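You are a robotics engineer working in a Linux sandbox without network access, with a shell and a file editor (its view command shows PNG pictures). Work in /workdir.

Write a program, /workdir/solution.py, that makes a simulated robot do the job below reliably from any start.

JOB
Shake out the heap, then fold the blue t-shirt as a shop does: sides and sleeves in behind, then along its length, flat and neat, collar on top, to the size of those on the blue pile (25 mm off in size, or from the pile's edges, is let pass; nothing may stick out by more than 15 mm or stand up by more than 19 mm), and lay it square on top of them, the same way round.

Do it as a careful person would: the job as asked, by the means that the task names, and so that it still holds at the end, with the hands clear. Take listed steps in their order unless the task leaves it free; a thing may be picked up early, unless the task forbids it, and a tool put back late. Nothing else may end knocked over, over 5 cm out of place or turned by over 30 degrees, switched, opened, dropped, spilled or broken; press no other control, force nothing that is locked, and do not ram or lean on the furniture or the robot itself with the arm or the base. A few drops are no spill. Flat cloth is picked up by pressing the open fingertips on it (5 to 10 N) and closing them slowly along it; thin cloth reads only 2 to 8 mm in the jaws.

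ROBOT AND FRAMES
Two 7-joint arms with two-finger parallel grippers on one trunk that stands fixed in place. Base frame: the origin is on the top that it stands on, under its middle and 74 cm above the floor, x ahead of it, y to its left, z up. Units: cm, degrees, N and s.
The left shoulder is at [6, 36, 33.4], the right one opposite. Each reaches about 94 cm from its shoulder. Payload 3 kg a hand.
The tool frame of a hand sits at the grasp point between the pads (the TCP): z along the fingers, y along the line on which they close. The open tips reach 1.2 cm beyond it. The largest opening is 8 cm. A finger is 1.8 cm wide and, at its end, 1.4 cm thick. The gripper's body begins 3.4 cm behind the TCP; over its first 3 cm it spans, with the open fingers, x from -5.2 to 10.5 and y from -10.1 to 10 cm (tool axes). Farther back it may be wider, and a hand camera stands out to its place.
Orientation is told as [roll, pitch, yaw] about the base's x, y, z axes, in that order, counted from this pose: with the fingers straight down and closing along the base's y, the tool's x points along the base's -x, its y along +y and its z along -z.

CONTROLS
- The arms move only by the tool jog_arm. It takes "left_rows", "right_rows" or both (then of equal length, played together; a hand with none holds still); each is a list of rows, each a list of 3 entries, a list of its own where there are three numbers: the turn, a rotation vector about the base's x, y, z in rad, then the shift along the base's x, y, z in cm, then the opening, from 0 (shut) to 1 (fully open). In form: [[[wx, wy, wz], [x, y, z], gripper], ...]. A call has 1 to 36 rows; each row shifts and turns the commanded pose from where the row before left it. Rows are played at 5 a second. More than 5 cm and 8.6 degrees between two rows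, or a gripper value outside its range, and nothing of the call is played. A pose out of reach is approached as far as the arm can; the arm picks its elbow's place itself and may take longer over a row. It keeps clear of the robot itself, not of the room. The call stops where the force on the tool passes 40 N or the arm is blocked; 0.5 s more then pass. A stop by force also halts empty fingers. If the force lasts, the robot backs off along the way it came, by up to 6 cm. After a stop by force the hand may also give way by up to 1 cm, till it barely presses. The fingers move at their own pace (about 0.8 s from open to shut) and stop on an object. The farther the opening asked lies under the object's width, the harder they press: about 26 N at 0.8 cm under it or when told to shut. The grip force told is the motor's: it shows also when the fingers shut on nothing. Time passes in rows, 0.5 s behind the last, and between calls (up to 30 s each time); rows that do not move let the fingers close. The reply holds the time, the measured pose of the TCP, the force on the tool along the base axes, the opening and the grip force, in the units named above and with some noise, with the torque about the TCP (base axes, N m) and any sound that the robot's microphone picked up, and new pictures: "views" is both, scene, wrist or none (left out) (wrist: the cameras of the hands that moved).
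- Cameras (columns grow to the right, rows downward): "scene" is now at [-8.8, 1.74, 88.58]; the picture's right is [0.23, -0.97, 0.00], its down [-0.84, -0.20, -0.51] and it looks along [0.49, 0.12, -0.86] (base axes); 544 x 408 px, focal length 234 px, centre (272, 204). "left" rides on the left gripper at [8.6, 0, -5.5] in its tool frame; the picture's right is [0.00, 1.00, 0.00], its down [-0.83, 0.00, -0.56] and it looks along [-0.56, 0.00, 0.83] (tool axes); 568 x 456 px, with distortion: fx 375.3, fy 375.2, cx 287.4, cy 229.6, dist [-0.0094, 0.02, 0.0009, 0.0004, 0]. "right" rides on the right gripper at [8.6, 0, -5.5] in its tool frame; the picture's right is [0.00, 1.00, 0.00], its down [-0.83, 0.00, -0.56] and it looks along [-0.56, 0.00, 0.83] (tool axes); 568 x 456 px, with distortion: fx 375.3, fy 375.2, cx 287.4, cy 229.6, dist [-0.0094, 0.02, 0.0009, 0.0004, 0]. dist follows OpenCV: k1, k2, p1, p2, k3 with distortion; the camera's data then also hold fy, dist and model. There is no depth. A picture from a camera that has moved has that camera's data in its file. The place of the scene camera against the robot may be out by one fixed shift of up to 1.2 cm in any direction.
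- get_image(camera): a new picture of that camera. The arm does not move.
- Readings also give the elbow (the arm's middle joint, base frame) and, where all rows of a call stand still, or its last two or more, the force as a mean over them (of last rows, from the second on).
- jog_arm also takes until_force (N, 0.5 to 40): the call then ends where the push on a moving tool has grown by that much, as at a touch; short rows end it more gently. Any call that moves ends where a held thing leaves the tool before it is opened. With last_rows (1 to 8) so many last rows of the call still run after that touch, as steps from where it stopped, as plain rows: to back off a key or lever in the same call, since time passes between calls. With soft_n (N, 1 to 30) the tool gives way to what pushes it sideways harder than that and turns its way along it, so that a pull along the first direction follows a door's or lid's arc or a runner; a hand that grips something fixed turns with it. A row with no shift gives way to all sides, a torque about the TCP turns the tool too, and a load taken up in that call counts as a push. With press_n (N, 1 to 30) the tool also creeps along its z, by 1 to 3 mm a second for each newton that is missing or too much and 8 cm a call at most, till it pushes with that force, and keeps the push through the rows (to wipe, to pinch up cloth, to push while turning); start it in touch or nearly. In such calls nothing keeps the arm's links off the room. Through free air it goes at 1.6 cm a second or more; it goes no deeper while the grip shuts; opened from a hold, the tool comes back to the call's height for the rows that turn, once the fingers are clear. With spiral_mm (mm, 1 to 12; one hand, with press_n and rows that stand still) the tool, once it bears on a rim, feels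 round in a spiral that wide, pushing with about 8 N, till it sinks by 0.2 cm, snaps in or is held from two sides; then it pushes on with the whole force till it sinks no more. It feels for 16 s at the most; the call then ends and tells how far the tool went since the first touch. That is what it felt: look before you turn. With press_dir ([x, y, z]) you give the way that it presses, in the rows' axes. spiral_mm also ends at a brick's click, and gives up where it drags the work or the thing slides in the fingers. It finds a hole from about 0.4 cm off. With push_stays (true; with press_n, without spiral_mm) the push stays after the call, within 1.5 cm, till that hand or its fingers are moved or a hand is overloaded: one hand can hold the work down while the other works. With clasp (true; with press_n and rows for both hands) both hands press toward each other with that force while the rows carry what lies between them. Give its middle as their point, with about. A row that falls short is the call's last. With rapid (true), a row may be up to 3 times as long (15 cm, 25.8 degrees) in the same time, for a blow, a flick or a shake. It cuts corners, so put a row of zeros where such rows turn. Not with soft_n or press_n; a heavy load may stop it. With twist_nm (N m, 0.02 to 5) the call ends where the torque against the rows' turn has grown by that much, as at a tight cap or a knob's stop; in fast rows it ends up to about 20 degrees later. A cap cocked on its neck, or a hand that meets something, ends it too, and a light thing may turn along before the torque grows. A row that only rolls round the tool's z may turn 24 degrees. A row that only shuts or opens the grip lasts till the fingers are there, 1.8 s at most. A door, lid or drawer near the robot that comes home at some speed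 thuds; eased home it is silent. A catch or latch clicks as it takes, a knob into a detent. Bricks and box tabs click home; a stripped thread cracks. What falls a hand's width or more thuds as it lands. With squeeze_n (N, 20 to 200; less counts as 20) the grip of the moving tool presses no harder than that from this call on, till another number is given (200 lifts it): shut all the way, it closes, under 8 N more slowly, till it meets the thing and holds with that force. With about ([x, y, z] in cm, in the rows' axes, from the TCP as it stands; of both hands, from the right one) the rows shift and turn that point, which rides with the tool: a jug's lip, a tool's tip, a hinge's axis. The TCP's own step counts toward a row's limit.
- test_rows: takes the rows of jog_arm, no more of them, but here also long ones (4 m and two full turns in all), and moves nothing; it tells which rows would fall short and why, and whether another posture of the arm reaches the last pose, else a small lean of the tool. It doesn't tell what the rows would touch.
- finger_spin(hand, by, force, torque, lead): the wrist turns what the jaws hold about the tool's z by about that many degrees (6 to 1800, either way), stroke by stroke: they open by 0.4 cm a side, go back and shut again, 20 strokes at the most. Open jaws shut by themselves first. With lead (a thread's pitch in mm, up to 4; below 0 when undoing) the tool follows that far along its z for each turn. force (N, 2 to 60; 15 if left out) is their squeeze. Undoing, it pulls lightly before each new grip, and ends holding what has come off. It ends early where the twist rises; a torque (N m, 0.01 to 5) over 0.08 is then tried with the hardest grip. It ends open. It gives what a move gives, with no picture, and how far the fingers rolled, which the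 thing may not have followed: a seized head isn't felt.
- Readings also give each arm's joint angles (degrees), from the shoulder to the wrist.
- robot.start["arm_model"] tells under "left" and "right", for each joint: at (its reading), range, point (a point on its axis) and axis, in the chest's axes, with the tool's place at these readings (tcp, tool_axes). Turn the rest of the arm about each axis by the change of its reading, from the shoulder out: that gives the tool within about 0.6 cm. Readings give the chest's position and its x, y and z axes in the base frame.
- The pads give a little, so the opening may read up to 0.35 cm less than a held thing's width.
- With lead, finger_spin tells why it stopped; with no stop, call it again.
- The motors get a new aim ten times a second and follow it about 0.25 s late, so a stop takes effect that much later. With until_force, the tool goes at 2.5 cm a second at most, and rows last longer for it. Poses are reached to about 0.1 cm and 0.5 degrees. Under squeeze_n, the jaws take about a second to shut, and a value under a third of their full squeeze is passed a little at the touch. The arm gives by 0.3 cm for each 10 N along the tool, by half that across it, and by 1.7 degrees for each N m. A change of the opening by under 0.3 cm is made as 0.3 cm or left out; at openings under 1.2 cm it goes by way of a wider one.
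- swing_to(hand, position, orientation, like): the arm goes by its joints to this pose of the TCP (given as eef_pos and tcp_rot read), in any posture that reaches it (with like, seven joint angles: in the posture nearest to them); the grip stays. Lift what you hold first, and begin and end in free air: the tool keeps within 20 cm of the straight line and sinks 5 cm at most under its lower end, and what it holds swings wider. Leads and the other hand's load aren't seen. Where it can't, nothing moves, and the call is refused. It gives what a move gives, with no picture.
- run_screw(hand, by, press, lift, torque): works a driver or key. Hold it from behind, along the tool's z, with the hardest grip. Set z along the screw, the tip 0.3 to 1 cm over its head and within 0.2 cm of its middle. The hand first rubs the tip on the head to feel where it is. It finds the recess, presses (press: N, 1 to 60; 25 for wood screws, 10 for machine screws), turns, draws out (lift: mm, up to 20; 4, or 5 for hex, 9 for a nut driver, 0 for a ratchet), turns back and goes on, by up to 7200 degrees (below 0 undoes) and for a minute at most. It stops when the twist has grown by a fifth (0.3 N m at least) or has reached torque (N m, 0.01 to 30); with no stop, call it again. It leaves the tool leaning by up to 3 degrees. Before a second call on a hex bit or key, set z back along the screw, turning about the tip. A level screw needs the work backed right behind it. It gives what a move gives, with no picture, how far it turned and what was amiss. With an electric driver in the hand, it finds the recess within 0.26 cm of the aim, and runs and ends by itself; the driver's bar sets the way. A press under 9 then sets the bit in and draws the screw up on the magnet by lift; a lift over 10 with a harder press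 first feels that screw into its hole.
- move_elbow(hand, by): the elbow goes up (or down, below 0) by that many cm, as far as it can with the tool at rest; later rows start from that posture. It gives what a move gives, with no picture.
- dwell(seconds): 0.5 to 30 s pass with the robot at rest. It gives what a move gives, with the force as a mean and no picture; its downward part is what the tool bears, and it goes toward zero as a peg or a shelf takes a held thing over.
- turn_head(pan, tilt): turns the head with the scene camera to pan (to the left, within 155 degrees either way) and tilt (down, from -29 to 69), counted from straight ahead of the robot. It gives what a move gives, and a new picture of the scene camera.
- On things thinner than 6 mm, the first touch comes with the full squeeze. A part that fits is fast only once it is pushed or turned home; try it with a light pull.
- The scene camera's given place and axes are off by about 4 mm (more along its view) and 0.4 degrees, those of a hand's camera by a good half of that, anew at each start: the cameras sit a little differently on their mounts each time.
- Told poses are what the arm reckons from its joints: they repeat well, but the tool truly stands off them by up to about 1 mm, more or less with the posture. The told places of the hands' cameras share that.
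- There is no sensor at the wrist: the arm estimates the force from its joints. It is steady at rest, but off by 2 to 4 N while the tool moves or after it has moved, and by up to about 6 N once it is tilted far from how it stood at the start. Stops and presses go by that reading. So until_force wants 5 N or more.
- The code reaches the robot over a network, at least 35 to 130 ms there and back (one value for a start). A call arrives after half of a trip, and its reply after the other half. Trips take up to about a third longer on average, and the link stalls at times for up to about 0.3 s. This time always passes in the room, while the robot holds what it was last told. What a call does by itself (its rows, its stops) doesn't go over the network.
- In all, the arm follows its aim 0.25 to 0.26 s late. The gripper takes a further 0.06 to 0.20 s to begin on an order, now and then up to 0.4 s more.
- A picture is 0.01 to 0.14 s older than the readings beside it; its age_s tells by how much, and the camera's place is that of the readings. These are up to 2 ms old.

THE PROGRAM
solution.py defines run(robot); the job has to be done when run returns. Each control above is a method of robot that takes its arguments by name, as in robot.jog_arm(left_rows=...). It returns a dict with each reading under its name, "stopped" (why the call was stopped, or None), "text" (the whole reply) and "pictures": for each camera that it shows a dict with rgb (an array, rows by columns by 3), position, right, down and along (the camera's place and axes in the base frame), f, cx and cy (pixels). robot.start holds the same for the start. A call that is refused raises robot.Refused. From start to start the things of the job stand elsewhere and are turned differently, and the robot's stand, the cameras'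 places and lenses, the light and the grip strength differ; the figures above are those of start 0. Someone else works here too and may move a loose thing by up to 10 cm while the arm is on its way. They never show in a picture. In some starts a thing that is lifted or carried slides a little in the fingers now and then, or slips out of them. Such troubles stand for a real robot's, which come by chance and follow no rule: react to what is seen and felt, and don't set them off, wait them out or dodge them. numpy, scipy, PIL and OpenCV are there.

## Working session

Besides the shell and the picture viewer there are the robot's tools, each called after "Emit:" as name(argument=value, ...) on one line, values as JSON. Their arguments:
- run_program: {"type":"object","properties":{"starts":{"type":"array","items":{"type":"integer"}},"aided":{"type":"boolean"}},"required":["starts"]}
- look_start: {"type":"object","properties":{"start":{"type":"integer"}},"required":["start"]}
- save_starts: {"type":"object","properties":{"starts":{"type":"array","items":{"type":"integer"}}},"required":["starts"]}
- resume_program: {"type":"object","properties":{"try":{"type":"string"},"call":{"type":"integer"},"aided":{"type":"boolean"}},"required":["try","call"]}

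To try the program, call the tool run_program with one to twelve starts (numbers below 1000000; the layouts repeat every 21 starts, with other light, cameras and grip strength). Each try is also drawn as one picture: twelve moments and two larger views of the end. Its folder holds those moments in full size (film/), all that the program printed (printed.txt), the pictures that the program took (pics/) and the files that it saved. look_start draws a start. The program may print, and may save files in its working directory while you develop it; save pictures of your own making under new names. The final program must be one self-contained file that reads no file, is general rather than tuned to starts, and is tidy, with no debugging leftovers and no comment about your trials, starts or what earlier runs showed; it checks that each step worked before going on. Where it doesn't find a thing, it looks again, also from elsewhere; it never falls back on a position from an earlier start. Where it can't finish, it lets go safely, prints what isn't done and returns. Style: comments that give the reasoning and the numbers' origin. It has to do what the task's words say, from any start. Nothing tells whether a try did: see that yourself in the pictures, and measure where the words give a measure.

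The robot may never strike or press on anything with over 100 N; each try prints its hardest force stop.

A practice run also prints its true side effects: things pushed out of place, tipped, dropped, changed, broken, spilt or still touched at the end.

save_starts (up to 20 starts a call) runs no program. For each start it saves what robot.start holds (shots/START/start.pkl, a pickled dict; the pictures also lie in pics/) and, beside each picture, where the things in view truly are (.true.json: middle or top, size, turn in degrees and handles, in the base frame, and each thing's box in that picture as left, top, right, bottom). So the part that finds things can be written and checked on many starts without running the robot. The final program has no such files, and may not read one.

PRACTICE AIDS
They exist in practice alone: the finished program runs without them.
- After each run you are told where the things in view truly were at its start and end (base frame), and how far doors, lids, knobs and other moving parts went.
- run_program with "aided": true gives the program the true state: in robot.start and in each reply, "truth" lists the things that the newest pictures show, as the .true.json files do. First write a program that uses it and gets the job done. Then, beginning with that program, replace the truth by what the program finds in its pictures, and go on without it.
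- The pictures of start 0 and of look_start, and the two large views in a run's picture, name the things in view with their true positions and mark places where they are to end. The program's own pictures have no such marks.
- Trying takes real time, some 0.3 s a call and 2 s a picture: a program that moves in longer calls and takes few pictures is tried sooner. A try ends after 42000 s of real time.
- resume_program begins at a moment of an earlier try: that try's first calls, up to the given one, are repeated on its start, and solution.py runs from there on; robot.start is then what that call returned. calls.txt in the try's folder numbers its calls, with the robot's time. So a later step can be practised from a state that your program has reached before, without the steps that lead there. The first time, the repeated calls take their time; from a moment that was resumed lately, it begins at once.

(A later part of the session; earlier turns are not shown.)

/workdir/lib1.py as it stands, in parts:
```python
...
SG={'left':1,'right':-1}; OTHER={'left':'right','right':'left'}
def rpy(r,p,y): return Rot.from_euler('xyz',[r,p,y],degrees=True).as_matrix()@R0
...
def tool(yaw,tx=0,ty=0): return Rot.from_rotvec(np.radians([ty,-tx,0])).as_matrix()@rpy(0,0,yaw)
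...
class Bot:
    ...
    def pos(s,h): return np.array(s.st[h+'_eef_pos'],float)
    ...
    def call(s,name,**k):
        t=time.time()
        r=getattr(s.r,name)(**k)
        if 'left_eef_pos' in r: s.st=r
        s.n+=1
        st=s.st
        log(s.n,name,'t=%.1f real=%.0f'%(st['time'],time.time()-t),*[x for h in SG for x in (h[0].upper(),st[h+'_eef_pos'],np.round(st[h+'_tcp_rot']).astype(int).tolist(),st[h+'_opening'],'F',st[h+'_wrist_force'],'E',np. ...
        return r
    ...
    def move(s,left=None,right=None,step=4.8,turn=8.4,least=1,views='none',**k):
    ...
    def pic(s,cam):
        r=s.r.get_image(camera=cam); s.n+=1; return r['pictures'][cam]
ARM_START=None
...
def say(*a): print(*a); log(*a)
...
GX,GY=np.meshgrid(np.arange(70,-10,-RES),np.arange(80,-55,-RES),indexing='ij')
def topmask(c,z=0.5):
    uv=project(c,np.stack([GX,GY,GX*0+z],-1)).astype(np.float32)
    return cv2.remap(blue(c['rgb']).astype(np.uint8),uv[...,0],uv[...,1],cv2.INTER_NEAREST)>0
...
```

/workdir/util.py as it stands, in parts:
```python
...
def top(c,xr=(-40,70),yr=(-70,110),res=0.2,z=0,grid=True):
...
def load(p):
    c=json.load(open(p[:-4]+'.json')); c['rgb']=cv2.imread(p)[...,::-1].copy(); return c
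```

```bash
cd /workdir && cat mock.py util.py kin.py && ls runs runs/* | head -60
```

```text
"""Kinematic dry run: checks a program's moves for reach, elbow place and row limits."""
import numpy as np, pickle, copy
from kin import *
class Refused(Exception): pass
class Mock:
    Refused=Refused
    def __init__(s,st=None,pic=None):
        s.start=st or pickle.load(open('/workdir/shots/0/start.pkl','rb')); s.t=0; s.picf=pic
        s.q={h:np.array(s.start[h+'_joint angles'],float) for h in ARM}
        s.g={h:s.start[h+'_opening']/8 for h in ARM}
    def state(s):
        r=dict(s.start); r['time']=s.t; r['stopped']=None; r['text']=''
        for h,a in ARM.items():
            p,R,P,_=a.fk(s.q[h]); r[h+'_eef_pos']=np.round(p,1).tolist(); r[h+'_tcp_rot']=np.round(to_rpy(R),0).tolist(); r[h+'_opening']=max(0.4,s.g[h]*8); r[h+'_joint angles']=s.q[h].tolist(); r[h+'_elbow']=P[3].tolist()
        return r
    def jog_arm(s,left_rows=None,right_rows=None,rapid=False,**k):
        for h,rows in(('left',left_rows),('right',right_rows)):
            if rows is None: continue
            assert 1<=len(rows)<=36
            a=ARM[h]; p,R,_,_=a.fk(s.q[h]); worst=0; E=[]
            for w,d,g in rows:
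                assert np.linalg.norm(d)<=5*(3 if rapid else 1) and np.degrees(np.linalg.norm(w))<=8.6*(3 if rapid else 1) and 0<=g<=1
                p=p+d; R=Rot.from_rotvec(w).as_matrix()@R; s.g[h]=g
                s.q[h],e,er,P=a.ik(s.q[h],p,R); worst=max(worst,e,er/3); E.append(P[3]); E.append(P[4])
            E=np.array(E); q=s.q[h]
            print('      ',h,'q',np.round(q).astype(int),'min x %.0f min y %.0f'%(E[:,0].min(),E[:,1].min()),'SHORT %.1f'%worst if worst>0.3 else '','WALL' if E[:,0].min()<-10 or E[::2,1].min()<-40.5 or E[:,1].min()<-44 else '')
        s.t+=0.2*len(left_rows or right_rows)+0.6
        return s.state()
    def swing_to(s,hand,position,orientation,like=None):
        s.q[hand]=ARM[hand].ik(like,np.array(position),rpy(*orientation))[0]; s.t+=1.5; return s.state()
    def move_elbow(s,hand,by): s.t+=1; return s.state()
    def test_rows(s,**k): return {'text':''}
    def get_image(s,camera): return s.state()
    def turn_head(s,**k): s.t+=1.3; return s.state()
    def dwell(s,seconds): s.t+=seconds; return s.state()
import numpy as np, cv2, json, pickle
def project(c,P):
    P=np.asarray(P,float)-np.asarray(c['position'])
    z=P@np.asarray(c['along']); z=np.where(z<1e-3,1e-3,z)
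    x=P@np.asarray(c['right'])/z; y=P@np.asarray(c['down'])/z
    if 'dist' in c:
        k1,k2,p1,p2,k3=c['dist']; r2=np.minimum(x*x+y*y,2.0); g=1+k1*r2+k2*r2**2+k3*r2**3
        x,y=x*g+2*p1*x*y+p2*(r2+2*x*x),y*g+p1*(r2+2*y*y)+2*p2*x*y
    return np.stack([c['cx']+c['f']*x,c['cy']+c.get('fy',c['f'])*y],-1)
def top(c,xr=(-40,70),yr=(-70,110),res=0.2,z=0,grid=True):
    xs=np.arange(xr[1],xr[0],-res); ys=np.arange(yr[1],yr[0],-res)
    X,Y=np.meshgrid(xs,ys,indexing='ij')
    uv=project(c,np.stack([X,Y,X*0+z],-1)).astype(np.float32)
    im=cv2.remap(np.ascontiguousarray(c['rgb'][...,::-1]),uv[...,0],uv[...,1],cv2.INTER_CUBIC)
    if grid:
        ov=im.copy()
        for x in range(-100,150,10):
            r=int(round((xr[1]-x)/res)); cv2.line(ov,(0,r),(im.shape[1],r),(0,255,255),1); cv2.putText(im,str(x),(2,r-2),0,0.4,(0,0,255),1);cv2.putText(ov,str(x),(2,r-2),0,0.4,(0,0,255),1)
        for y in range(-150,150,10):
            r=int(round((yr[1]-y)/res)); cv2.line(ov,(r,0),(r,im.shape[0]),(0,255,255),1); cv2.putText(im,str(y),(r+2,12),0,0.4,(0,0,255),1);cv2.putText(ov,str(y),(r+2,12),0,0.4,(0,0,255),1)
        im=cv2.addWeighted(im,0.75,ov,0.25,0)
    return im
def load(p):
    c=json.load(open(p[:-4]+'.json')); c['rgb']=cv2.imread(p)[...,::-1].copy(); return c
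import numpy as np, pickle
from scipy.spatial.transform import Rotation as Rot
R0=np.diag([-1.,1.,-1.])
def rpy(r,p,y): return Rot.from_euler('xyz',[r,p,y],degrees=True).as_matrix()@R0
def to_rpy(R): return Rot.from_matrix(R@R0.T).as_euler('xyz',degrees=True)
S=pickle.load(open('/workdir/shots/0/start.pkl','rb'))
def rod(a,t):
    K=np.array([[0,-a[2],a[1]],[a[2],0,-a[0]],[-a[1],a[0],0]]); return np.eye(3)+np.sin(t)*K+(1-np.cos(t))*K@K
class Arm:
    def __init__(s,h):
        m=S['arm_model'][h]; s.h=h
        s.at=np.array(m['at']); s.rng=np.array(m['range']); s.pt=np.array(m['point'])+[0,0,33.4]
        s.ax=np.array(m['axis']); s.ax/=np.linalg.norm(s.ax,axis=1)[:,None]
        s.tcp=np.array(m['tcp'])+[0,0,33.4]; s.R=np.array(m['tool_axes']).T
    def fk(s,q):
        R=np.eye(3); t=np.zeros(3); P=[];A=[]
        for i in range(7):
            p=R@s.pt[i]+t; a=R@s.ax[i]; P.append(p);A.append(a)
            Q=rod(a,np.radians(q[i]-s.at[i])); R=Q@R; t=Q@(t-p)+p
        return R@s.tcp+t,R@s.R,np.array(P),np.array(A)
    def ik(s,q,p,R,it=30,null=0.0):
        q=np.array(q,float)
        for _ in range(it):
            x,Q,P,A=s.fk(q)
            e=np.r_[(p-x)/100,Rot.from_matrix(R@Q.T).as_rotvec()*0.3]
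            if np.linalg.norm(e)<1e-4 and not null: break
            J=np.vstack([np.cross(A,(x-P)/100).T,A.T*0.3])
            Ji=J.T@np.linalg.inv(J@J.T+1e-4*np.eye(6))
            d=Ji@e
            if null: d+=(np.eye(7)-Ji@J)@(np.radians(np.array([0,0,0,120,0,60,0])-q))*null
            d*=min(1,0.2/np.abs(d).max())
            q=np.clip(q+np.degrees(d),s.rng[:,0],s.rng[:,1])
        x,Q,P,A=s.fk(q)
        return q,np.linalg.norm(p-x),np.degrees(Rot.from_matrix(R@Q.T).magnitude()),P
    def go(s,q,p,R,null=0.0):
        x,Q,_,_=s.fk(q); p=np.array(p,float); w=Rot.from_matrix(R@Q.T).as_rotvec()
        n=int(max(np.linalg.norm(p-x)/4,np.linalg.norm(w)/0.12))+1
        for k in range(1,n+1):
            q,e,er,P=s.ik(q,x+(p-x)*k/n,Rot.from_rotvec(w*k/n).as_matrix()@Q,it=8 if k<n else 40,null=null)
        return q,e,er,P
ARM={h:Arm(h) for h in('left','right')}
if __name__=='__main__':
    np.set_printoptions(precision=1,suppress=True,linewidth=200)
    a=ARM['left']; print(a.fk([12.9, -39.5, 14.7, 116.1, -21.1, 49.2, 35.0])[0])
    for null in (0,0.05):
        q=a.at
        for p,o in [([45,55,45],(0,34,0)),([48,12,40],(0,34,0)),([45,10,20],(0,0,0)),([45,10,4.6],(0,0,0)),([45,10,40],(0,0,0)),([45,15,75],(0,-60,0))]:
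            q,e,er,P=a.go(q,p,rpy(*o),null); print(q,round(e,2),P[3])
        b=ARM['right']; q=b.at
        for p,o in [([48,0,45],(0,34,0)),([45,-30,45],(0,0,0)),([37.86,-32.37,44.91],(8.8,-23.9,30.3))]:
            q,e,er,P=b.go(q,p,rpy(*o),null); print(q,round(e,2),P[3])
runs:
002_start1
003_start0
004_start0
004_start1
005_start0
005_start1
005_start10
005_start2
005_start3
005_start4
005_start6
005_start9

runs/002_start1:
pics

runs/003_start0:
calls.txt
film
film.png
pics
printed.txt
solution.py

runs/004_start0:
calls.txt
film
film.png
pics
printed.txt
solution.py

runs/004_start1:
calls.txt
film
film.png
pics
printed.txt
solution.py

runs/005_start0:
calls.txt
film
film.png
pics
printed.txt
solution.py

runs/005_start1:
calls.txt
film
film.png
pics
printed.txt
solution.py

runs/005_start10:
calls.txt
film
```

View /workdir/start0/pics/000_scene.png

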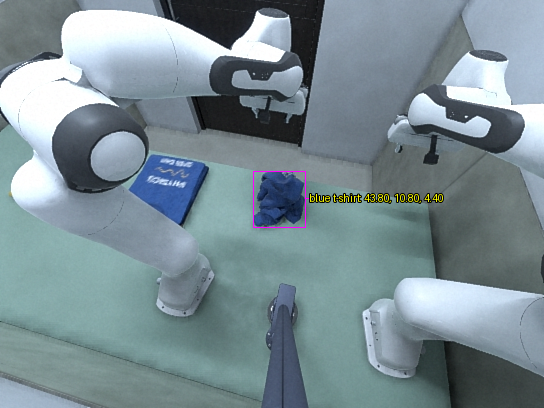

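View /workdir/runs/005_start0/film.png

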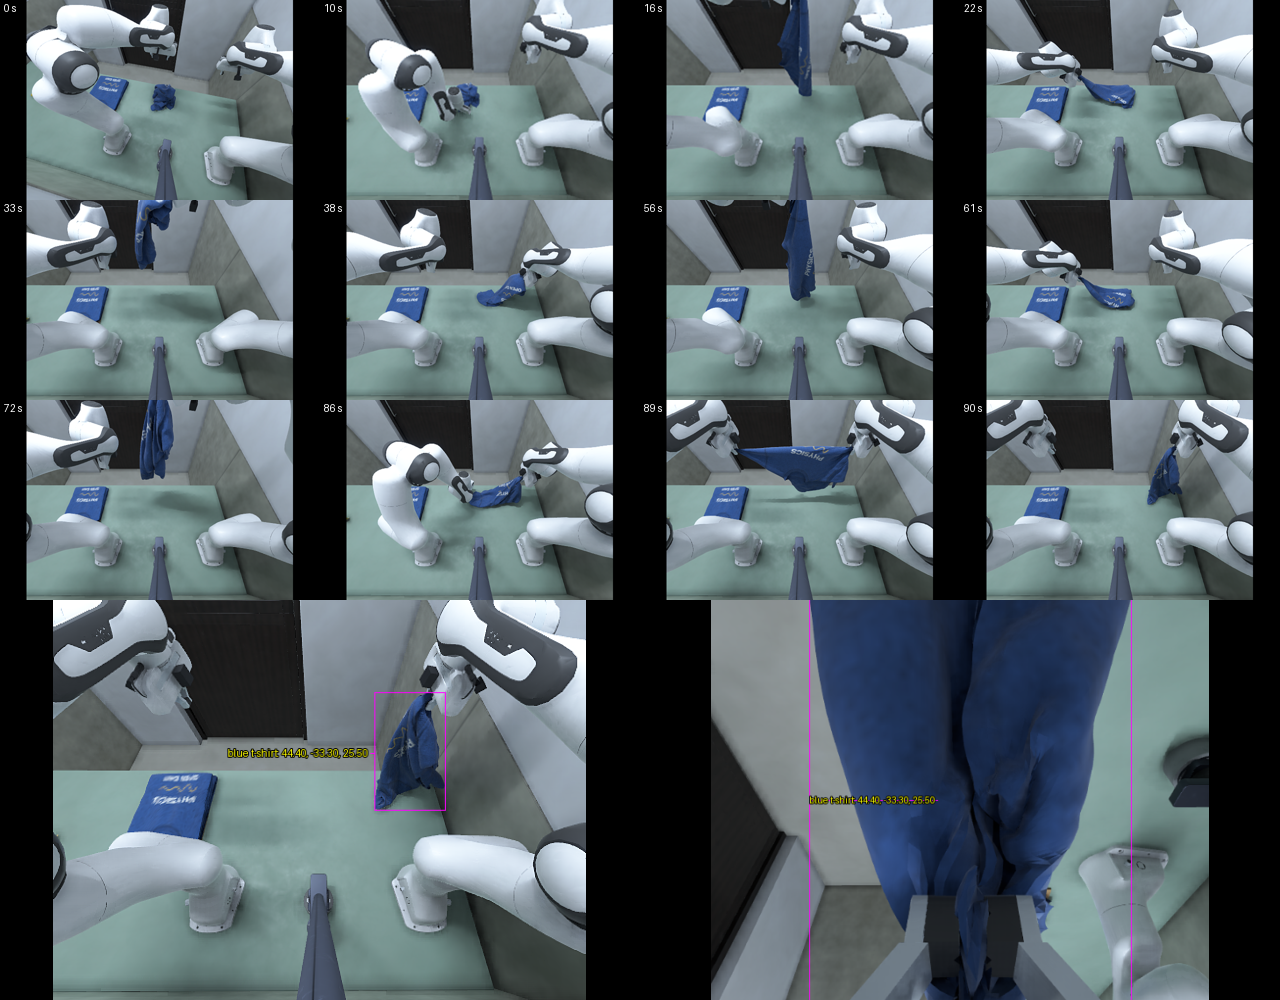

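```bash
cd /workdir && ls shots/0 shots/0/pics && cat shots/0/pics/*scene.true.json && cat > /tmp/p.py <<'E'
import json,glob,numpy as np
for s in range(20):
    seen={}
    for f in glob.glob(f'shots/{s}/pics/*.true.json'):
        d=json.load(open(f))
        L=d if isinstance(d,list) else d.get('things',d)
        for t in L:
            seen[(t['name'],tuple(t.get('middle',t.get('top',[]))))]=t
    print(s,[ (k[0][:8],k[1],t.get('size'),t.get('turn')) for k,t in seen.items() if 'own_corners' not in t])
E
python3 /tmp/p.py; ls pics runs/002_start1/pics runs/003_start0/pics
```

```text
shots/0:
pics
start.pkl

shots/0/pics:
000_left.json
000_left.png
000_left.true.json
000_right.json
000_right.png
000_right.true.json
000_scene.json
000_scene.png
000_scene.true.json
{"time_s": 0.0, "things": [{"name": "blue t-shirt", "centre": [43.8, 10.8, 4.4], "corners": [[50.8, 19.9, 0.3], [29.2, 17.4, 0.7], [36.6, -0.1, 1.0], [51.3, 4.5, 6.1]], "top_z": 14.4, "own_corners": [[42.9, 20.2, 0.4], [45.6, 9.8, 0.2], [31.2, 18.9, 1.2], [49.7, 17.7, 0.1]], "lies_open": 0.12, "neck": [40.6, -0.1, 0.5], "box": [253, 171, 305, 227]}]}0 []
1 []
2 []
3 []
4 []
5 []
6 []
7 []
8 []
9 []
10 []
11 []
12 []
13 []
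14 []
15 []
16 []
17 []
18 []
19 []
pics:
a.png
all0.png
all1.png
all2.png
top.png

runs/002_start1/pics:
000_left.json
000_left.png
000_right.json
000_right.png
000_scene.json
000_scene.png

runs/003_start0/pics:
000_left.json
000_left.png
000_right.json
000_right.png
000_scene.json
000_scene.png
001_left.json
001_left.png
001_right.json
001_right.png
001_scene.json
001_scene.png
002_left.json
002_left.png
002_right.json
002_right.png
002_scene.json
002_scene.png
004_left.json
004_left.png
004_scene.json
004_scene.png
005_left.json
005_left.png
005_scene.json
005_scene.png
006_left.json
006_left.png
006_scene.json
006_scene.png
007_left.json
007_left.png
007_scene.json
007_scene.png
008_scene.json
008_scene.png
009_right.json
009_right.png
009_scene.json
009_scene.png
```

```bash
cd /workdir && cat > /tmp/p.py <<'E'
import numpy as np,pickle,cv2
from util import *
ims=[]
for s in range(20):
    st=pickle.load(open(f'shots/{s}/start.pkl','rb'))
    im=top(st['pictures']['scene'],xr=(0,65),yr=(20,90),res=0.25,z=4.7)
    cv2.putText(im,str(s),(200,250),0,0.8,(0,0,255),2)
    ims.append(im)
cv2.imwrite('pics/a.png',np.vstack([np.hstack(ims[i:i+5]) for i in range(0,20,5)]))
E
PYTHONPATH=. python3 /tmp/p.py; grep -i -E "folded|board" runs/003_start0/printed.txt | head -5 | cut -c1-1500
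```

```text
Traceback (most recent call last):
  File "/tmp/p.py", line 1, in <module>
    import numpy as np,pickle,cv2
ModuleNotFoundError: No module named 'cv2'
```

View /workdir/pics/a.png

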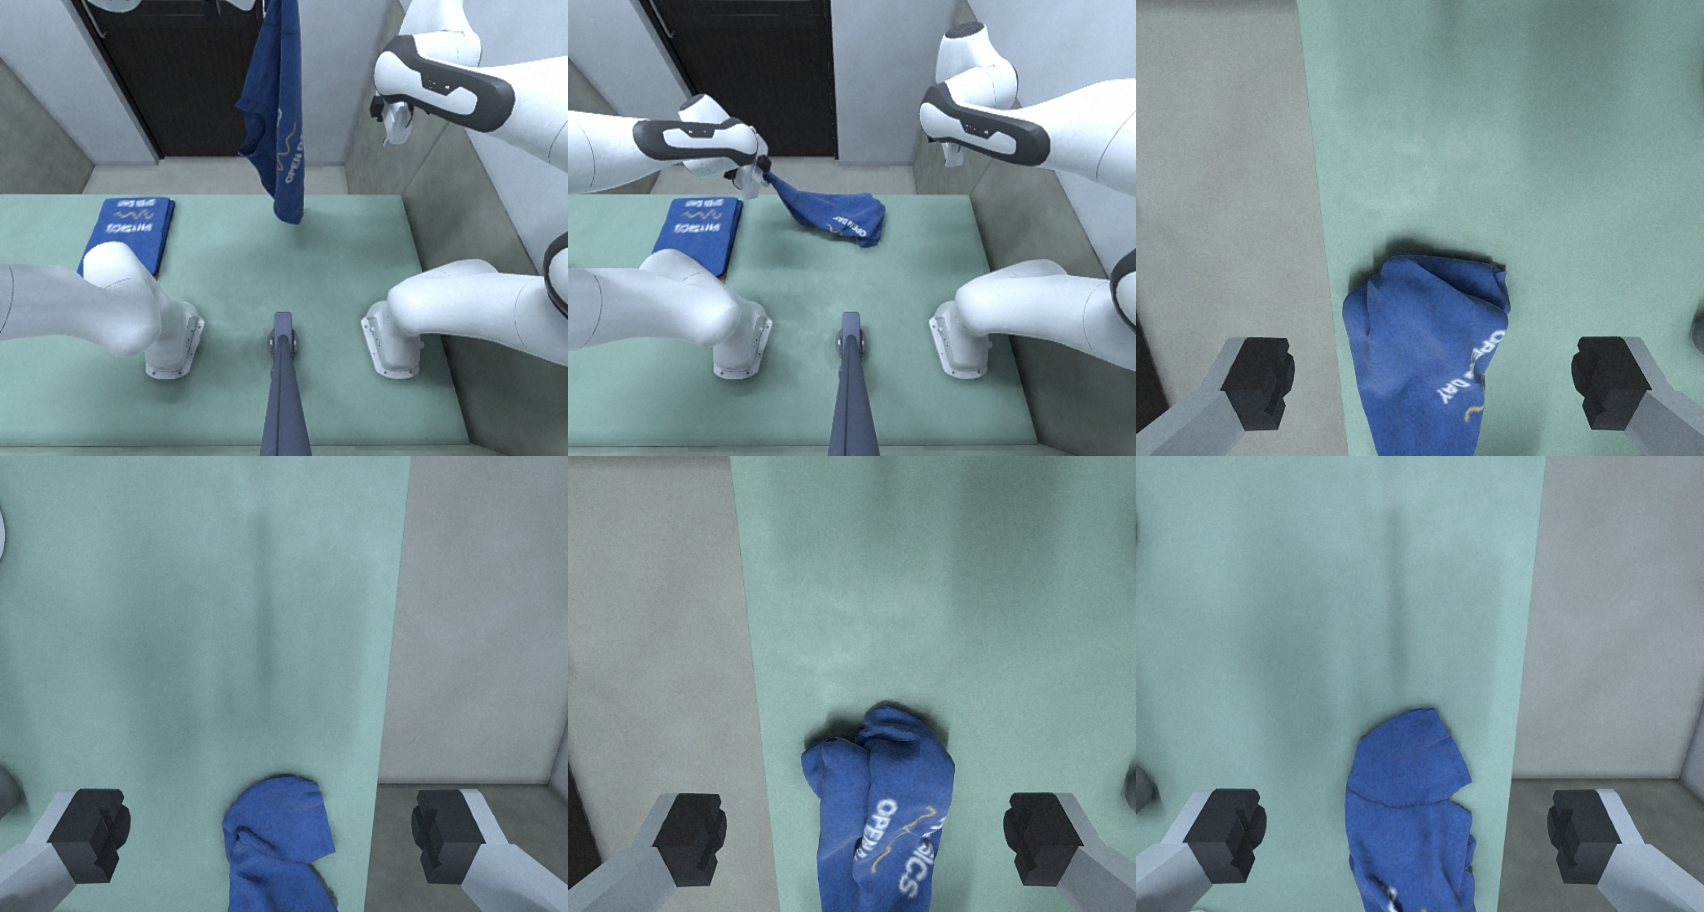

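```bash
cd /workdir && echo $PYTHONPATH && (echo "import sys; sys.path.insert(0,'/workdir')"; cat /tmp/p.py) > /tmp/p2.py && python3 /tmp/p2.py; grep -l -i -E "folded|board" -r runs/*/*.txt runs/*/pics/*.json | head
```

```text
(no output)
```

View /workdir/pics/a.png

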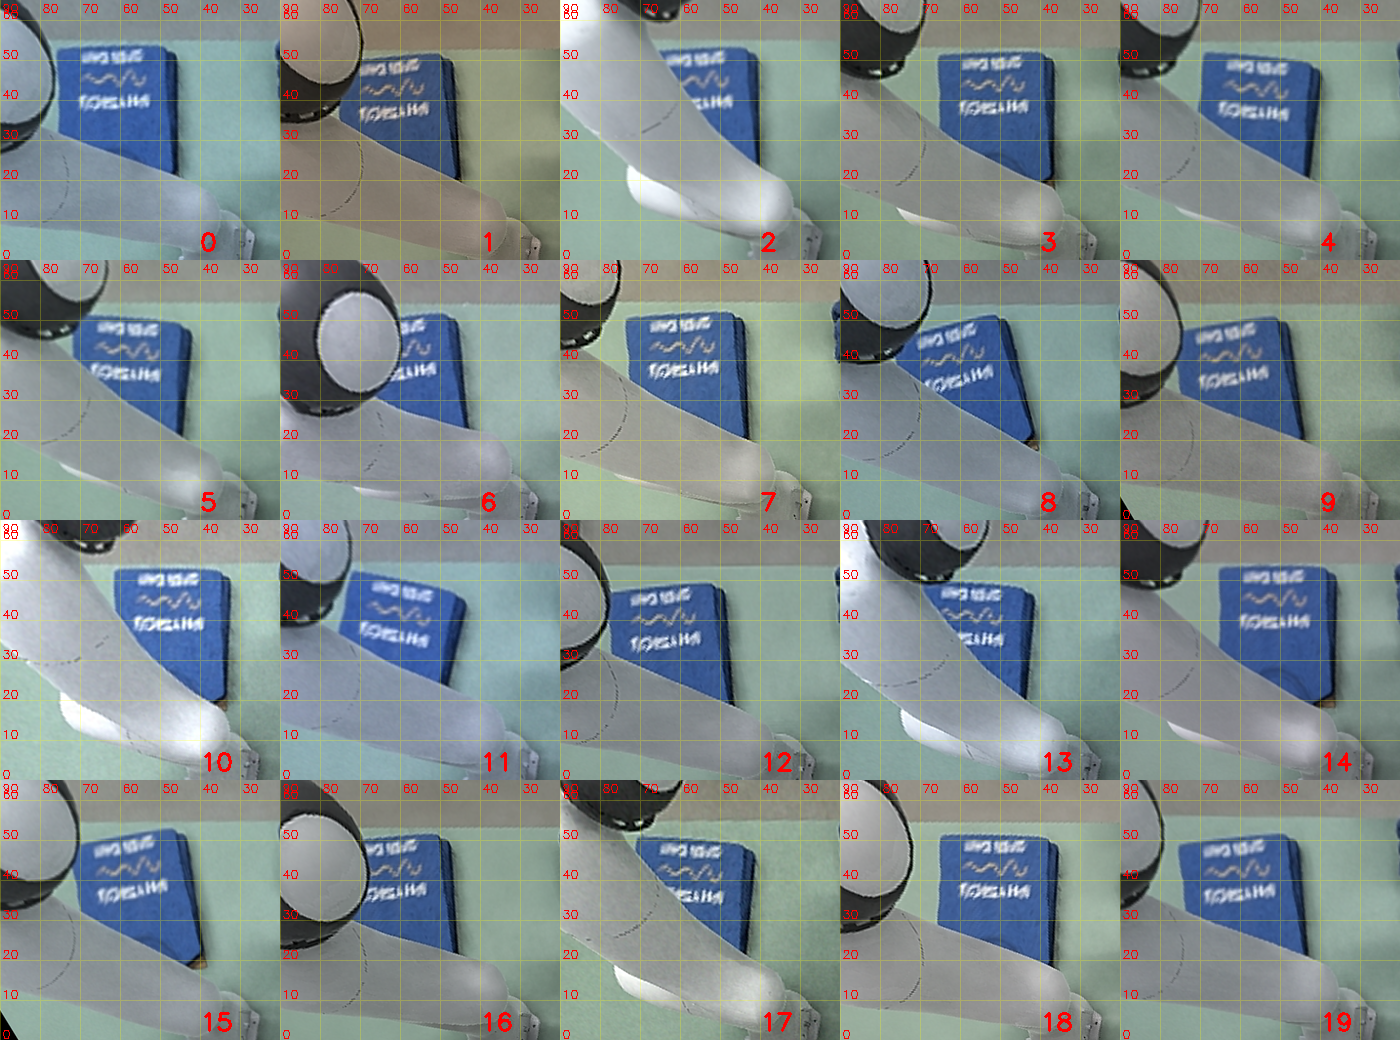

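```bash
cd /workdir && python3 - <<'E'
import pickle,numpy as np
S=pickle.load(open('shots/0/start.pkl','rb'))
print(S['arm_model']['left']['range'],S['arm_model']['left']['at'])
print(S.keys())
E
ls runs/003_start0/pics/*left.png; python3 - <<'E'
import sys; sys.path.insert(0,'/workdir')
from util import *
ims=[]
for n in ('001','002'):
    c=load(f'/workdir/runs/003_start0/pics/{n}_left.png'); print(c['position'])
    ims.append(top(c,xr=(10,60),yr=(35,90),res=0.08,z=4.7))
cv2.imwrite('/workdir/pics/a.png',np.hstack(ims))
E
```

```text
[[-164.0, 164.0], [-99.0, 99.0], [-164.0, 164.0], [6.0, 174.0], [-164.0, 164.0], [-33.0, 179.0], [-209.0, 119.0]] [16.67, -7.52, 5.76, 122.79, 0.83, 64.72, 22.05]
dict_keys(['stopped', 'text', 'time', 'left_eef_pos', 'left_tcp_rot', 'left_wrist_force', 'left_moment', 'left_opening', 'left_grasp_force', 'left_joint angles', 'left_elbow', 'right_eef_pos', 'right_tcp_rot', 'right_wrist_force', 'right_moment', 'right_opening', 'right_grasp_force', 'right_joint angles', 'right_elbow', 'chest position', 'chest axes', 'head pan, tilt', 'pictures', 'arm_model'])
runs/003_start0/pics/000_left.png
runs/003_start0/pics/001_left.png
runs/003_start0/pics/002_left.png
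runs/003_start0/pics/004_left.png
runs/003_start0/pics/005_left.png
runs/003_start0/pics/006_left.png
runs/003_start0/pics/007_left.png
[40.86, 54.96, 54.31]
[43.8, 12.29, 49.22]
```

View /workdir/pics/a.png

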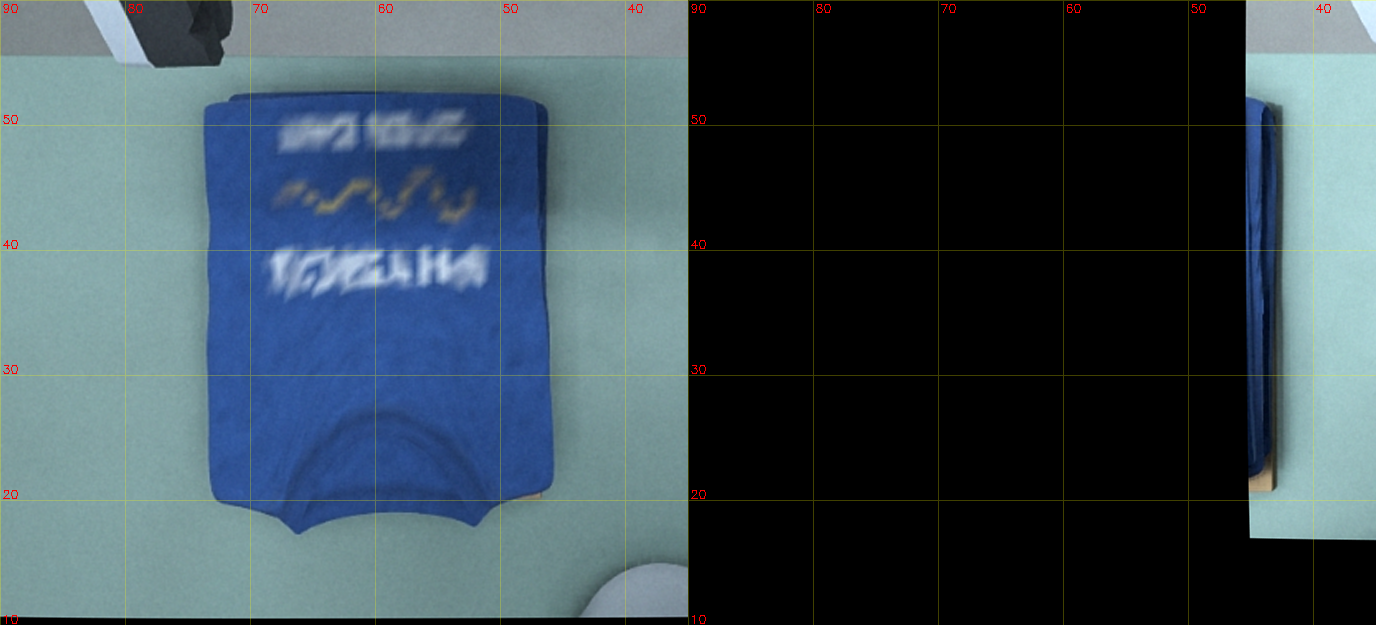

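```bash
cd /workdir && cat > exp5.py <<'E'
FAST=dict(rapid=True,step=9,turn=16)
def up(h,tx=0,ty=0): return tool(-SG[h]*90,tx,-SG[h]*ty)
def chk(b,name,goal):
    e={h:round(float(np.linalg.norm(b.pos(h)-goal[h])),1) for h in goal}
    say(name,e,b.st['stopped'] or '', '' if max(e.values())<0.5 else b.st['text'][:300])
def go(b,name,way,**k):
    b.move(**way,**k); chk(b,name,{h:np.array((w[-1] if isinstance(w,list) else w)[0]) for h,w in way.items()})
def things(b):
    for t in b.st.get('truth') or []:
        if 'own_corners' not in t: say('   ',t)
def piletest(b):
    b.move(left=([45,55,45],rpy(0,34,0),1),right=([45,-25,40],tool(90),1),views='both'); things(b)
    T=[t for t in b.st['truth'] if 'board' in t['name']]
    c=b.st['pictures']['left']; m=topmask(c,4.7)&(GY>30)
    P=np.stack([GX[m],GY[m]],1).astype(np.float32); (cx,cy),(w,l),a=cv2.minAreaRect(P); a=(a+45)%90-45
    say('pile',cx,cy,w,l,a); u=np.array([np.cos(np.radians(a)),np.sin(np.radians(a))]); v=np.array([-u[1],u[0]]); c0=np.array([cx,cy])+u*1.2
    R=tool(-90+a,20*-v[0],20*-v[1])
    p=c0+v*17.5
    b.move(left=[([*p,15],R,1),([*p,1.9],R,1)],views='scene')
    b.move(left=([*(p-v*6),1.9],R,1),until_force=12,step=1,views='scene'); things(b); say(b.st['text'][:700])
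    if b.st['stopped']: return
    R=tool(-90,0,-20); q=np.array([39,41+14.5])
    b.move(left=([*q,1.9],R,1),step=1.5,views='scene'); things(b)
    b.move(left=[([*(q+[0,3]),1.9],R,1),([*(q+[0,3]),15],R,1),([47,41,45],rpy(0,34,0),1)],views='both'); things(b)
    R=tool(-90,0,20); q=np.array([39,41-18.])
    b.move(left=[([*q,15],R,1),([*q,1.9],R,1)],views='scene')
    R=tool(-90+a,20*v[0],20*v[1]); p=c0-v*14.5
    b.move(left=([*p,1.9],R,1),step=1.5,views='scene'); things(b)
    b.move(left=[([*(p-3*v),1.9],R,1),([*(p-3*v),15],R,1),([45,55,45],rpy(0,34,0),1)],views='both'); things(b)
def paths(b):
    b.call('turn_head',pan=0,tilt=55)
    Z=16
    for d in (1,-1):
      for hem in SG:
        y={h:-4+SG[h]*(31 if h==hem else 21) for h in SG}; lead={h:0 if h==hem else 6 for h in SG}
        x0=39-d*13; xs=39+d*13
        go(b,'C0 %d %s'%(d,hem),{h:([x0,y[h],50+lead[h]],up(h,0,10),0) for h in SG})
        go(b,'C1',{h:([x0,y[h],20+lead[h]],up(h,0,0),0) for h in SG})
        if d<0: go(b,'C2',{h:([xs+d*lead[h]*0.7,y[h],8],up(h,0,-15),0) for h in SG})
      y={h:-4+SG[h]*30 for h in SG}; xb=40.5-d*13.5
      go(b,'E0',{h:([xb+d*22,y[h],52],up(h),0) for h in SG})
      go(b,'E1',{h:([xb-d*2,y[h],28],up(h),0) for h in SG})
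      go(b,'E2',{h:([xb+d*27,y[h],Z if d>0 else 8],up(h,-25*d,-10),0) for h in SG})
    for yr in (22,28,34,40):
        for x in (28,24,20):
            for lean in (0,-35):
                go(b,'pre',{'right':([40,yr,42],up('right',0,20),0),'left':([40,yr+25,42],up('left'),0)})
                go(b,'G %d %d %d'%(yr,x,lean),{'right':([x,yr,38],up('right',lean,20),0),'left':([x,yr+25,38],up('left',lean,-10),0)},views='scene' if lean else 'none')
        go(b,'G end %d'%yr,{'right':([54,yr,10],up('right',-15,45),0),'left':([54,yr+25,10],up('left',-25),0)},views='scene')
def run(robot):
    b=Bot(robot)
    var=int(round(b.pos('left')[0]*100))
    if var==6187: return paths(b)
    piletest(b)
E
cat lib1.py exp5.py > solution.py
```

```text
(no output)
```

Emit:
run_program(starts=[3,0,11], aided=true)

```text
start 3: the program ran to its end; ended at 120 s after 92 calls; force stops 0; side effects: none; picture: runs/006_start3/film.png
truly, at the start (base frame, cm): blue t-shirt middle [43.8, 10.8, 4.4], its own corners (two of the hem, then the upper outer ends) [[42.9, 20.2, 0.4], [45.6, 9.8, 0.2], [31.2, 18.9, 1.2], [49.7, 17.7, 0.1]], the middle of its top edge [40.6, -0.1, 0.5], 12% lying open
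truly, at the end (base frame, cm): blue t-shirt middle [43.8, 10.8, 4.4], its own corners (two of the hem, then the upper outer ends) [[42.9, 20.2, 0.4], [45.6, 9.8, 0.2], [31.2, 18.9, 1.2], [49.7, 17.7, 0.1]], the middle of its top edge [40.6, -0.1, 0.5], 12% lying open; folded blue t-shirt middle [35.3, 51.8, 3.7], turned 92.0 degrees; folded blue t-shirt middle [34.7, 51.3, 1.7], turned 89.0 degrees; shirt board middle [35.4, 51.6, 0.4], turned 91.0 degrees
he measured one time: 114.2
left_eef_pos: [34.4, 29.11, 16.83]
left_tcp_rot: [13.0, 7.8, -88.7]
left_wrist_force: [-1.8, -0.8, 0.7]
left_moment: [0.19, -0.11, -0.04]
left_opening: 0.0
left_grasp_force: 19.7
left_joint angles: [-34.7, -98.5, 89.2, 173.8, 89.2, 83.4, -118.0]
left_elbow: [-15.01, 11.4, 28.91]
left han
pre {'right': 32.4, 'left': 44.2} stopped in row 1 (left hand): the arm was blocked (arm near the robot's body); the commanded pose is now the measured one time: 115.0
left_eef_pos: [34.4, 29.12, 16.82]
left_tcp_rot: [13.0, 7.8, -88.7]
left_wrist_force: [-2.0, -2.0, -1.6]
left_moment: [0.35, -0.14, 0.06]
left_opening: 0.0
left_grasp_force: 19.6
left_joint angles: [-34.7, -98.3, 89.2, 173.8, 89.2, 83.3, -118.0]
left_elbow: [-15.01, 11.4, 28.91]
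left han
G 40 20 0 {'right': 33.1, 'left': 44.1}  time: 115.9
left_eef_pos: [34.39, 29.12, 16.82]
left_tcp_rot: [13.0, 7.8, -88.7]
left_wrist_force: [-2.0, -1.9, -1.8]
left_moment: [0.36, -0.16, 0.07]
left_opening: 0.0
left_grasp_force: 19.8
left_joint angles: [-34.7, -98.3, 89.2, 173.8, 89.2, 83.3, -118.0]
left_elbow: [-15.01, 11.4, 28.91]
left ha
pre {'right': 32.4, 'left': 44.2} stopped in row 1 (left hand): the arm was blocked (arm near the robot's body); the commanded pose is now the measured one time: 116.6
left_eef_pos: [34.39, 29.12, 16.82]
left_tcp_rot: [13.0, 7.8, -88.7]
left_wrist_force: [-1.9, -1.9, -1.5]
left_moment: [0.32, -0.15, 0.07]
left_opening: 0.0
left_grasp_force: 19.7
left_joint angles: [-34.7, -98.3, 89.2, 173.8, 89.2, 83.3, -118.0]
left_elbow: [-15.01, 11.4, 28.91]
left ha
G 40 20 -35 {'right': 33.1, 'left': 44.1} stopped in row 1 (left hand): the arm was blocked (arm near the robot's body); the commanded pose is now the measured one time: 117.4
left_eef_pos: [34.4, 29.12, 16.82]
left_tcp_rot: [13.0, 7.8, -88.7]
left_wrist_force: [-1.5, 0.1, -0.3]
left_moment: [0.05, 0.01, 0.04]
left_opening: 0.0
left_grasp_force: 20.0
left_joint angles: [-34.7, -98.2, 89.2, 173.8, 89.2, 83.1, -118.0]
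left_elbow: [-14.98, 11.39, 29.01]
left hand
G end 40 {'right': 43.6, 'left': 41.4} stopped in row 1 (left hand): the arm was blocked (arm near the robot's body); the commanded pose is now the measured one time: 119.9
left_eef_pos: [34.4, 29.12, 16.82]
left_tcp_rot: [13.0, 7.8, -88.7]
left_wrist_force: [-1.5, 0.0, -0.4]
left_moment: [0.07, 0.02, 0.05]
left_opening: 0.0
left_grasp_force: 19.8
left_joint angles: [-34.7, -98.2, 89.2, 173.8, 89.2, 83.1, -118.0]
left_elbow: [-14.98, 11.39, 29.01]
left hand

start 0: the program ran to its end; ended at 29 s after 8 calls; force stops 0; side effects: none; picture: runs/006_start0/film.png
truly, at the start (base frame, cm): blue t-shirt middle [43.8, 10.8, 4.4], its own corners (two of the hem, then the upper outer ends) [[42.9, 20.2, 0.4], [45.6, 9.8, 0.2], [31.2, 18.9, 1.2], [49.7, 17.7, 0.1]], the middle of its top edge [40.6, -0.1, 0.5], 12% lying open
truly, at the end (base frame, cm): blue t-shirt middle [43.7, 10.8, 4.3], its own corners (two of the hem, then the upper outer ends) [[42.9, 20.2, 0.4], [45.6, 9.8, 0.2], [31.1, 18.8, 1.2], [49.7, 17.7, 0.1]], the middle of its top edge [40.6, -0.1, 0.5], 12% lying open; folded blue t-shirt middle [36.5, 61.1, 3.7], turned 92.0 degrees; folded blue t-shirt middle [36.0, 60.7, 1.7], turned 90.0 degrees
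rd', 'centre': [35.5, 57.5, 0.4], 'size': [27.0, 33.0, 0.8], 'yaw': 91.0, 'tilt': 0, 'foot_top_z': [0.0, 0.8]}
    {'name': 'folded blue t-shirt', 'centre': [35.6, 56.3, 3.7], 'size': [28.6, 37.2, 2.0], 'yaw': 94.0, 'tilt': 0, 'foot_top_z': [2.7, 4.7]}
    {'name': 'folded blue t-shirt', 'centre': [35.3, 55.7, 1.7], 'size': [28.6, 37.2, 2.0], 'yaw': 91.0, 'tilt': 0, 'foot_top_z': [0.4, 2.9]}
time: 10.4
left_eef_pos: [36.08, 71.27, 2.01]
left_tcp_rot: [0.0, -19.6, -88.7]
left_wrist_force: [0.7, 4.5, -0.7]
left_moment: [-0.24, 0.03, 0.01]
left_opening: 8.0
left_grasp_force: 0.2
left_joint angles: [-24.4, 32.2, -26.1, 128.9, 39.9, 44.6, -171.8]
left_elbow: [25.6, 48.91, 56.19]
right_eef_pos: [45.04, -25.02, 39.94]
right_tcp_rot: [0.1, 0.2, 90.1]
right_wrist_force: [1.0, 1.9, -1.3]
right_moment: [-0.28, 0.21, 0.0]
right_opening: 8.0
right_grasp_force: 0.1
right_joint angles: [20.0, -27.5, -3.6, 136.2, -2.0, 71.3, -72.6]
right_elbow: [-0.6, -39.01, 65.2]
left joints allow a turn about the tool's z of: [100.0, -310.0]
chest position: [0.02, 0.01, 33.38]
chest axes: [[1.0, 0.0, 0.0], [
    {'name': 'shirt board', 'centre': [38.2, 41.8, 0.4], 'size': [27.0, 33.0, 0.8], 'yaw': 90.0, 'tilt': 0, 'foot_top_z': [0.0, 0.8]}
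    {'name': 'folded blue t-shirt', 'centre': [38.3, 40.6, 3.7], 'size': [28.6, 37.2, 2.0], 'yaw': 92.0, 'tilt': 0, 'foot_top_z': [2.7, 4.7]}
    {'name': 'folded blue t-shirt', 'centre': [37.9, 40.1, 1.7], 'size': [28.6, 37.2, 2.0], 'yaw': 90.0, 'tilt': 0, 'foot_top_z': [0.4, 2.9]}
    {'name': 'folded blue t-shirt', 'centre': [38.3, 40.6, 3.7], 'size': [28.6, 37.2, 2.0], 'yaw': 92.0, 'tilt': 0, 'foot_top_z': [2.8, 4.7]}
    {'name': 'folded blue t-shirt', 'centre': [37.9, 40.1, 1.7], 'size': [28.6, 37.2, 2.0], 'yaw': 90.0, 'tilt': 0, 'foot_top_z': [0.4, 3.0]}
    {'name': 'shirt board', 'centre': [36.5, 59.1, 0.4], 'size': [27.0, 33.0, 0.8], 'yaw': 91.0, 'tilt': 0, 'foot_top_z': [0.0, 0.8]}
    {'name': 'folded blue t-shirt', 'centre': [36.0, 60.7, 1.7], 'size': [28.6, 37.2, 2.0], 'yaw': 90.0, 'tilt': 0, 'foot_top_z': [0.4, 2.9]}
    {'name': 'folded blue t-shirt', 'centre': [36.5, 61.1, 3.7], 'size': [28.6, 37.2, 2.0], 'yaw': 92.0, 'tilt': 0, 'foot_top_z': [2.7, 4.7]}
    {'name': 'folded blue t-shirt', 'centre': [36.5, 61.1, 3.7], 'size': [28.6, 37.2, 2.0], 'yaw': 92.0, 'tilt': 0, 'foot_top_z': [2.8, 4.7]}
    {'name': 'folded blue t-shirt', 'centre': [36.0, 60.7, 1.7], 'size': [28.6, 37.2, 2.0], 'yaw': 90.0, 'tilt': 0, 'foot_top_z': [0.4, 3.0]}

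start 11: the program ran to its end; ended at 26 s after 9 calls; force stops 3, the hardest at 62 N; side effects: shirt board was pushed out of place; picture: runs/006_start11/film.png
truly, at the start (base frame, cm): blue t-shirt middle [43.8, 10.8, 4.4], its own corners (two of the hem, then the upper outer ends) [[42.9, 20.2, 0.4], [45.6, 9.8, 0.2], [31.2, 18.9, 1.2], [49.7, 17.7, 0.1]], the middle of its top edge [40.6, -0.1, 0.5], 12% lying open
truly, at the end (base frame, cm): blue t-shirt middle [43.8, 10.8, 4.4], its own corners (two of the hem, then the upper outer ends) [[42.9, 20.2, 0.4], [45.6, 9.8, 0.2], [31.2, 18.8, 1.2], [49.7, 17.7, 0.1]], the middle of its top edge [40.6, -0.1, 0.5], 12% lying open; folded blue t-shirt middle [29.6, 56.9, 1.7], turned 75.0 degrees; shirt board middle [30.9, 56.7, 0.4], turned 72.0 degrees; folded blue t-shirt middle [30.1, 59.4, 3.7], turned 75.0 degrees
ue t-shirt', 'centre': [31.7, 59.1, 3.8], 'size': [28.6, 37.2, 2.0], 'yaw': 79.0, 'tilt': 0, 'foot_top_z': [2.7, 4.8]}
    {'name': 'folded blue t-shirt', 'centre': [31.3, 58.8, 1.7], 'size': [28.6, 37.2, 2.0], 'yaw': 77.0, 'tilt': 0, 'foot_top_z': [0.4, 2.9]}
time: 10.0
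left_eef_pos: [36.18, 73.41, 1.93]
left_tcp_rot: [0.0, -19.8, -102.5]
left_wrist_force: [-1.1, 1.0, -0.8]
left_moment: [-0.12, -0.14, -0.02]
left_opening: 8.0
left_grasp_force: 0.0
left_joint angles: [-32.0, 33.2, -19.9, 124.5, 27.8, 45.8, -176.5]
left_elbow: [24.7, 50.99, 55.59]
right_eef_pos: [45.03, -25.0, 40.0]
right_tcp_rot: [-0.2, -0.1, 89.8]
right_wrist_force: [-0.4, 0.1, -1.1]
right_moment: [0.01, -0.28, 0.12]
right_opening: 8.0
right_grasp_force: 0.2
right_joint angles: [19.6, -27.7, -3.3, 136.4, -1.6, 71.0, -72.7]
right_elbow: [-0.82, -38.9, 65.19]
left joints allow a turn about the tool's z of: [90.0, -320.0]
chest position: [-0.0, 0.01, 33.4]
chest axes: [[1.0, 0.0, 0.
    {'name': 'shirt board', 'centre': [34.6, 42.1, 0.4], 'size': [27.0, 33.0, 0.8], 'yaw': 76.0, 'tilt': 0, 'foot_top_z': [0.0, 0.8]}
    {'name': 'folded blue t-shirt', 'centre': [34.6, 40.4, 3.7], 'size': [28.6, 37.2, 2.0], 'yaw': 70.0, 'tilt': 0, 'foot_top_z': [2.7, 4.7]}
    {'name': 'folded blue t-shirt', 'centre': [33.9, 39.7, 1.7], 'size': [28.6, 37.2, 2.0], 'yaw': 74.0, 'tilt': 0, 'foot_top_z': [0.4, 2.9]}
    {'name': 'folded blue t-shirt', 'centre': [35.0, 41.6, 3.7], 'size': [28.6, 37.2, 2.0], 'yaw': 72.0, 'tilt': 0, 'foot_top_z': [2.8, 4.7]}
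    {'name': 'folded blue t-shirt', 'centre': [34.0, 41.3, 1.7], 'size': [28.6, 37.2, 2.0], 'yaw': 77.0, 'tilt': 0, 'foot_top_z': [0.4, 3.0]}
    {'name': 'folded blue t-shirt', 'centre': [31.0, 53.3, 1.7], 'size': [28.6, 37.2, 2.0], 'yaw': 78.0, 'tilt': 0, 'foot_top_z': [0.4, 3.0]}
    {'name': 'shirt board', 'centre': [32.3, 53.0, 0.4], 'size': [27.0, 33.0, 0.8], 'yaw': 75.0, 'tilt': 0, 'foot_top_z': [0.0, 0.8]}
    {'name': 'folded blue t-shirt', 'centre': [31.4, 55.6, 3.7], 'size': [28.6, 37.2, 2.0], 'yaw': 77.0, 'tilt': 0, 'foot_top_z': [2.8, 4.7]}
    {'name': 'folded blue t-shirt', 'centre': [29.6, 56.9, 1.7], 'size': [28.6, 37.2, 2.0], 'yaw': 75.0, 'tilt': 0, 'foot_top_z': [0.4, 3.0]}
    {'name': 'shirt board', 'centre': [30.8, 56.7, 0.4], 'size': [27.0, 33.0, 0.8], 'yaw': 72.0, 'tilt': 0, 'foot_top_z': [0.0, 0.8]}
    {'name': 'folded blue t-shirt', 'centre': [30.1, 59.4, 3.7], 'size': [28.6, 37.2, 2.0], 'yaw': 75.0, 'tilt': 0, 'foot_top_z': [2.8, 4.7]}
```

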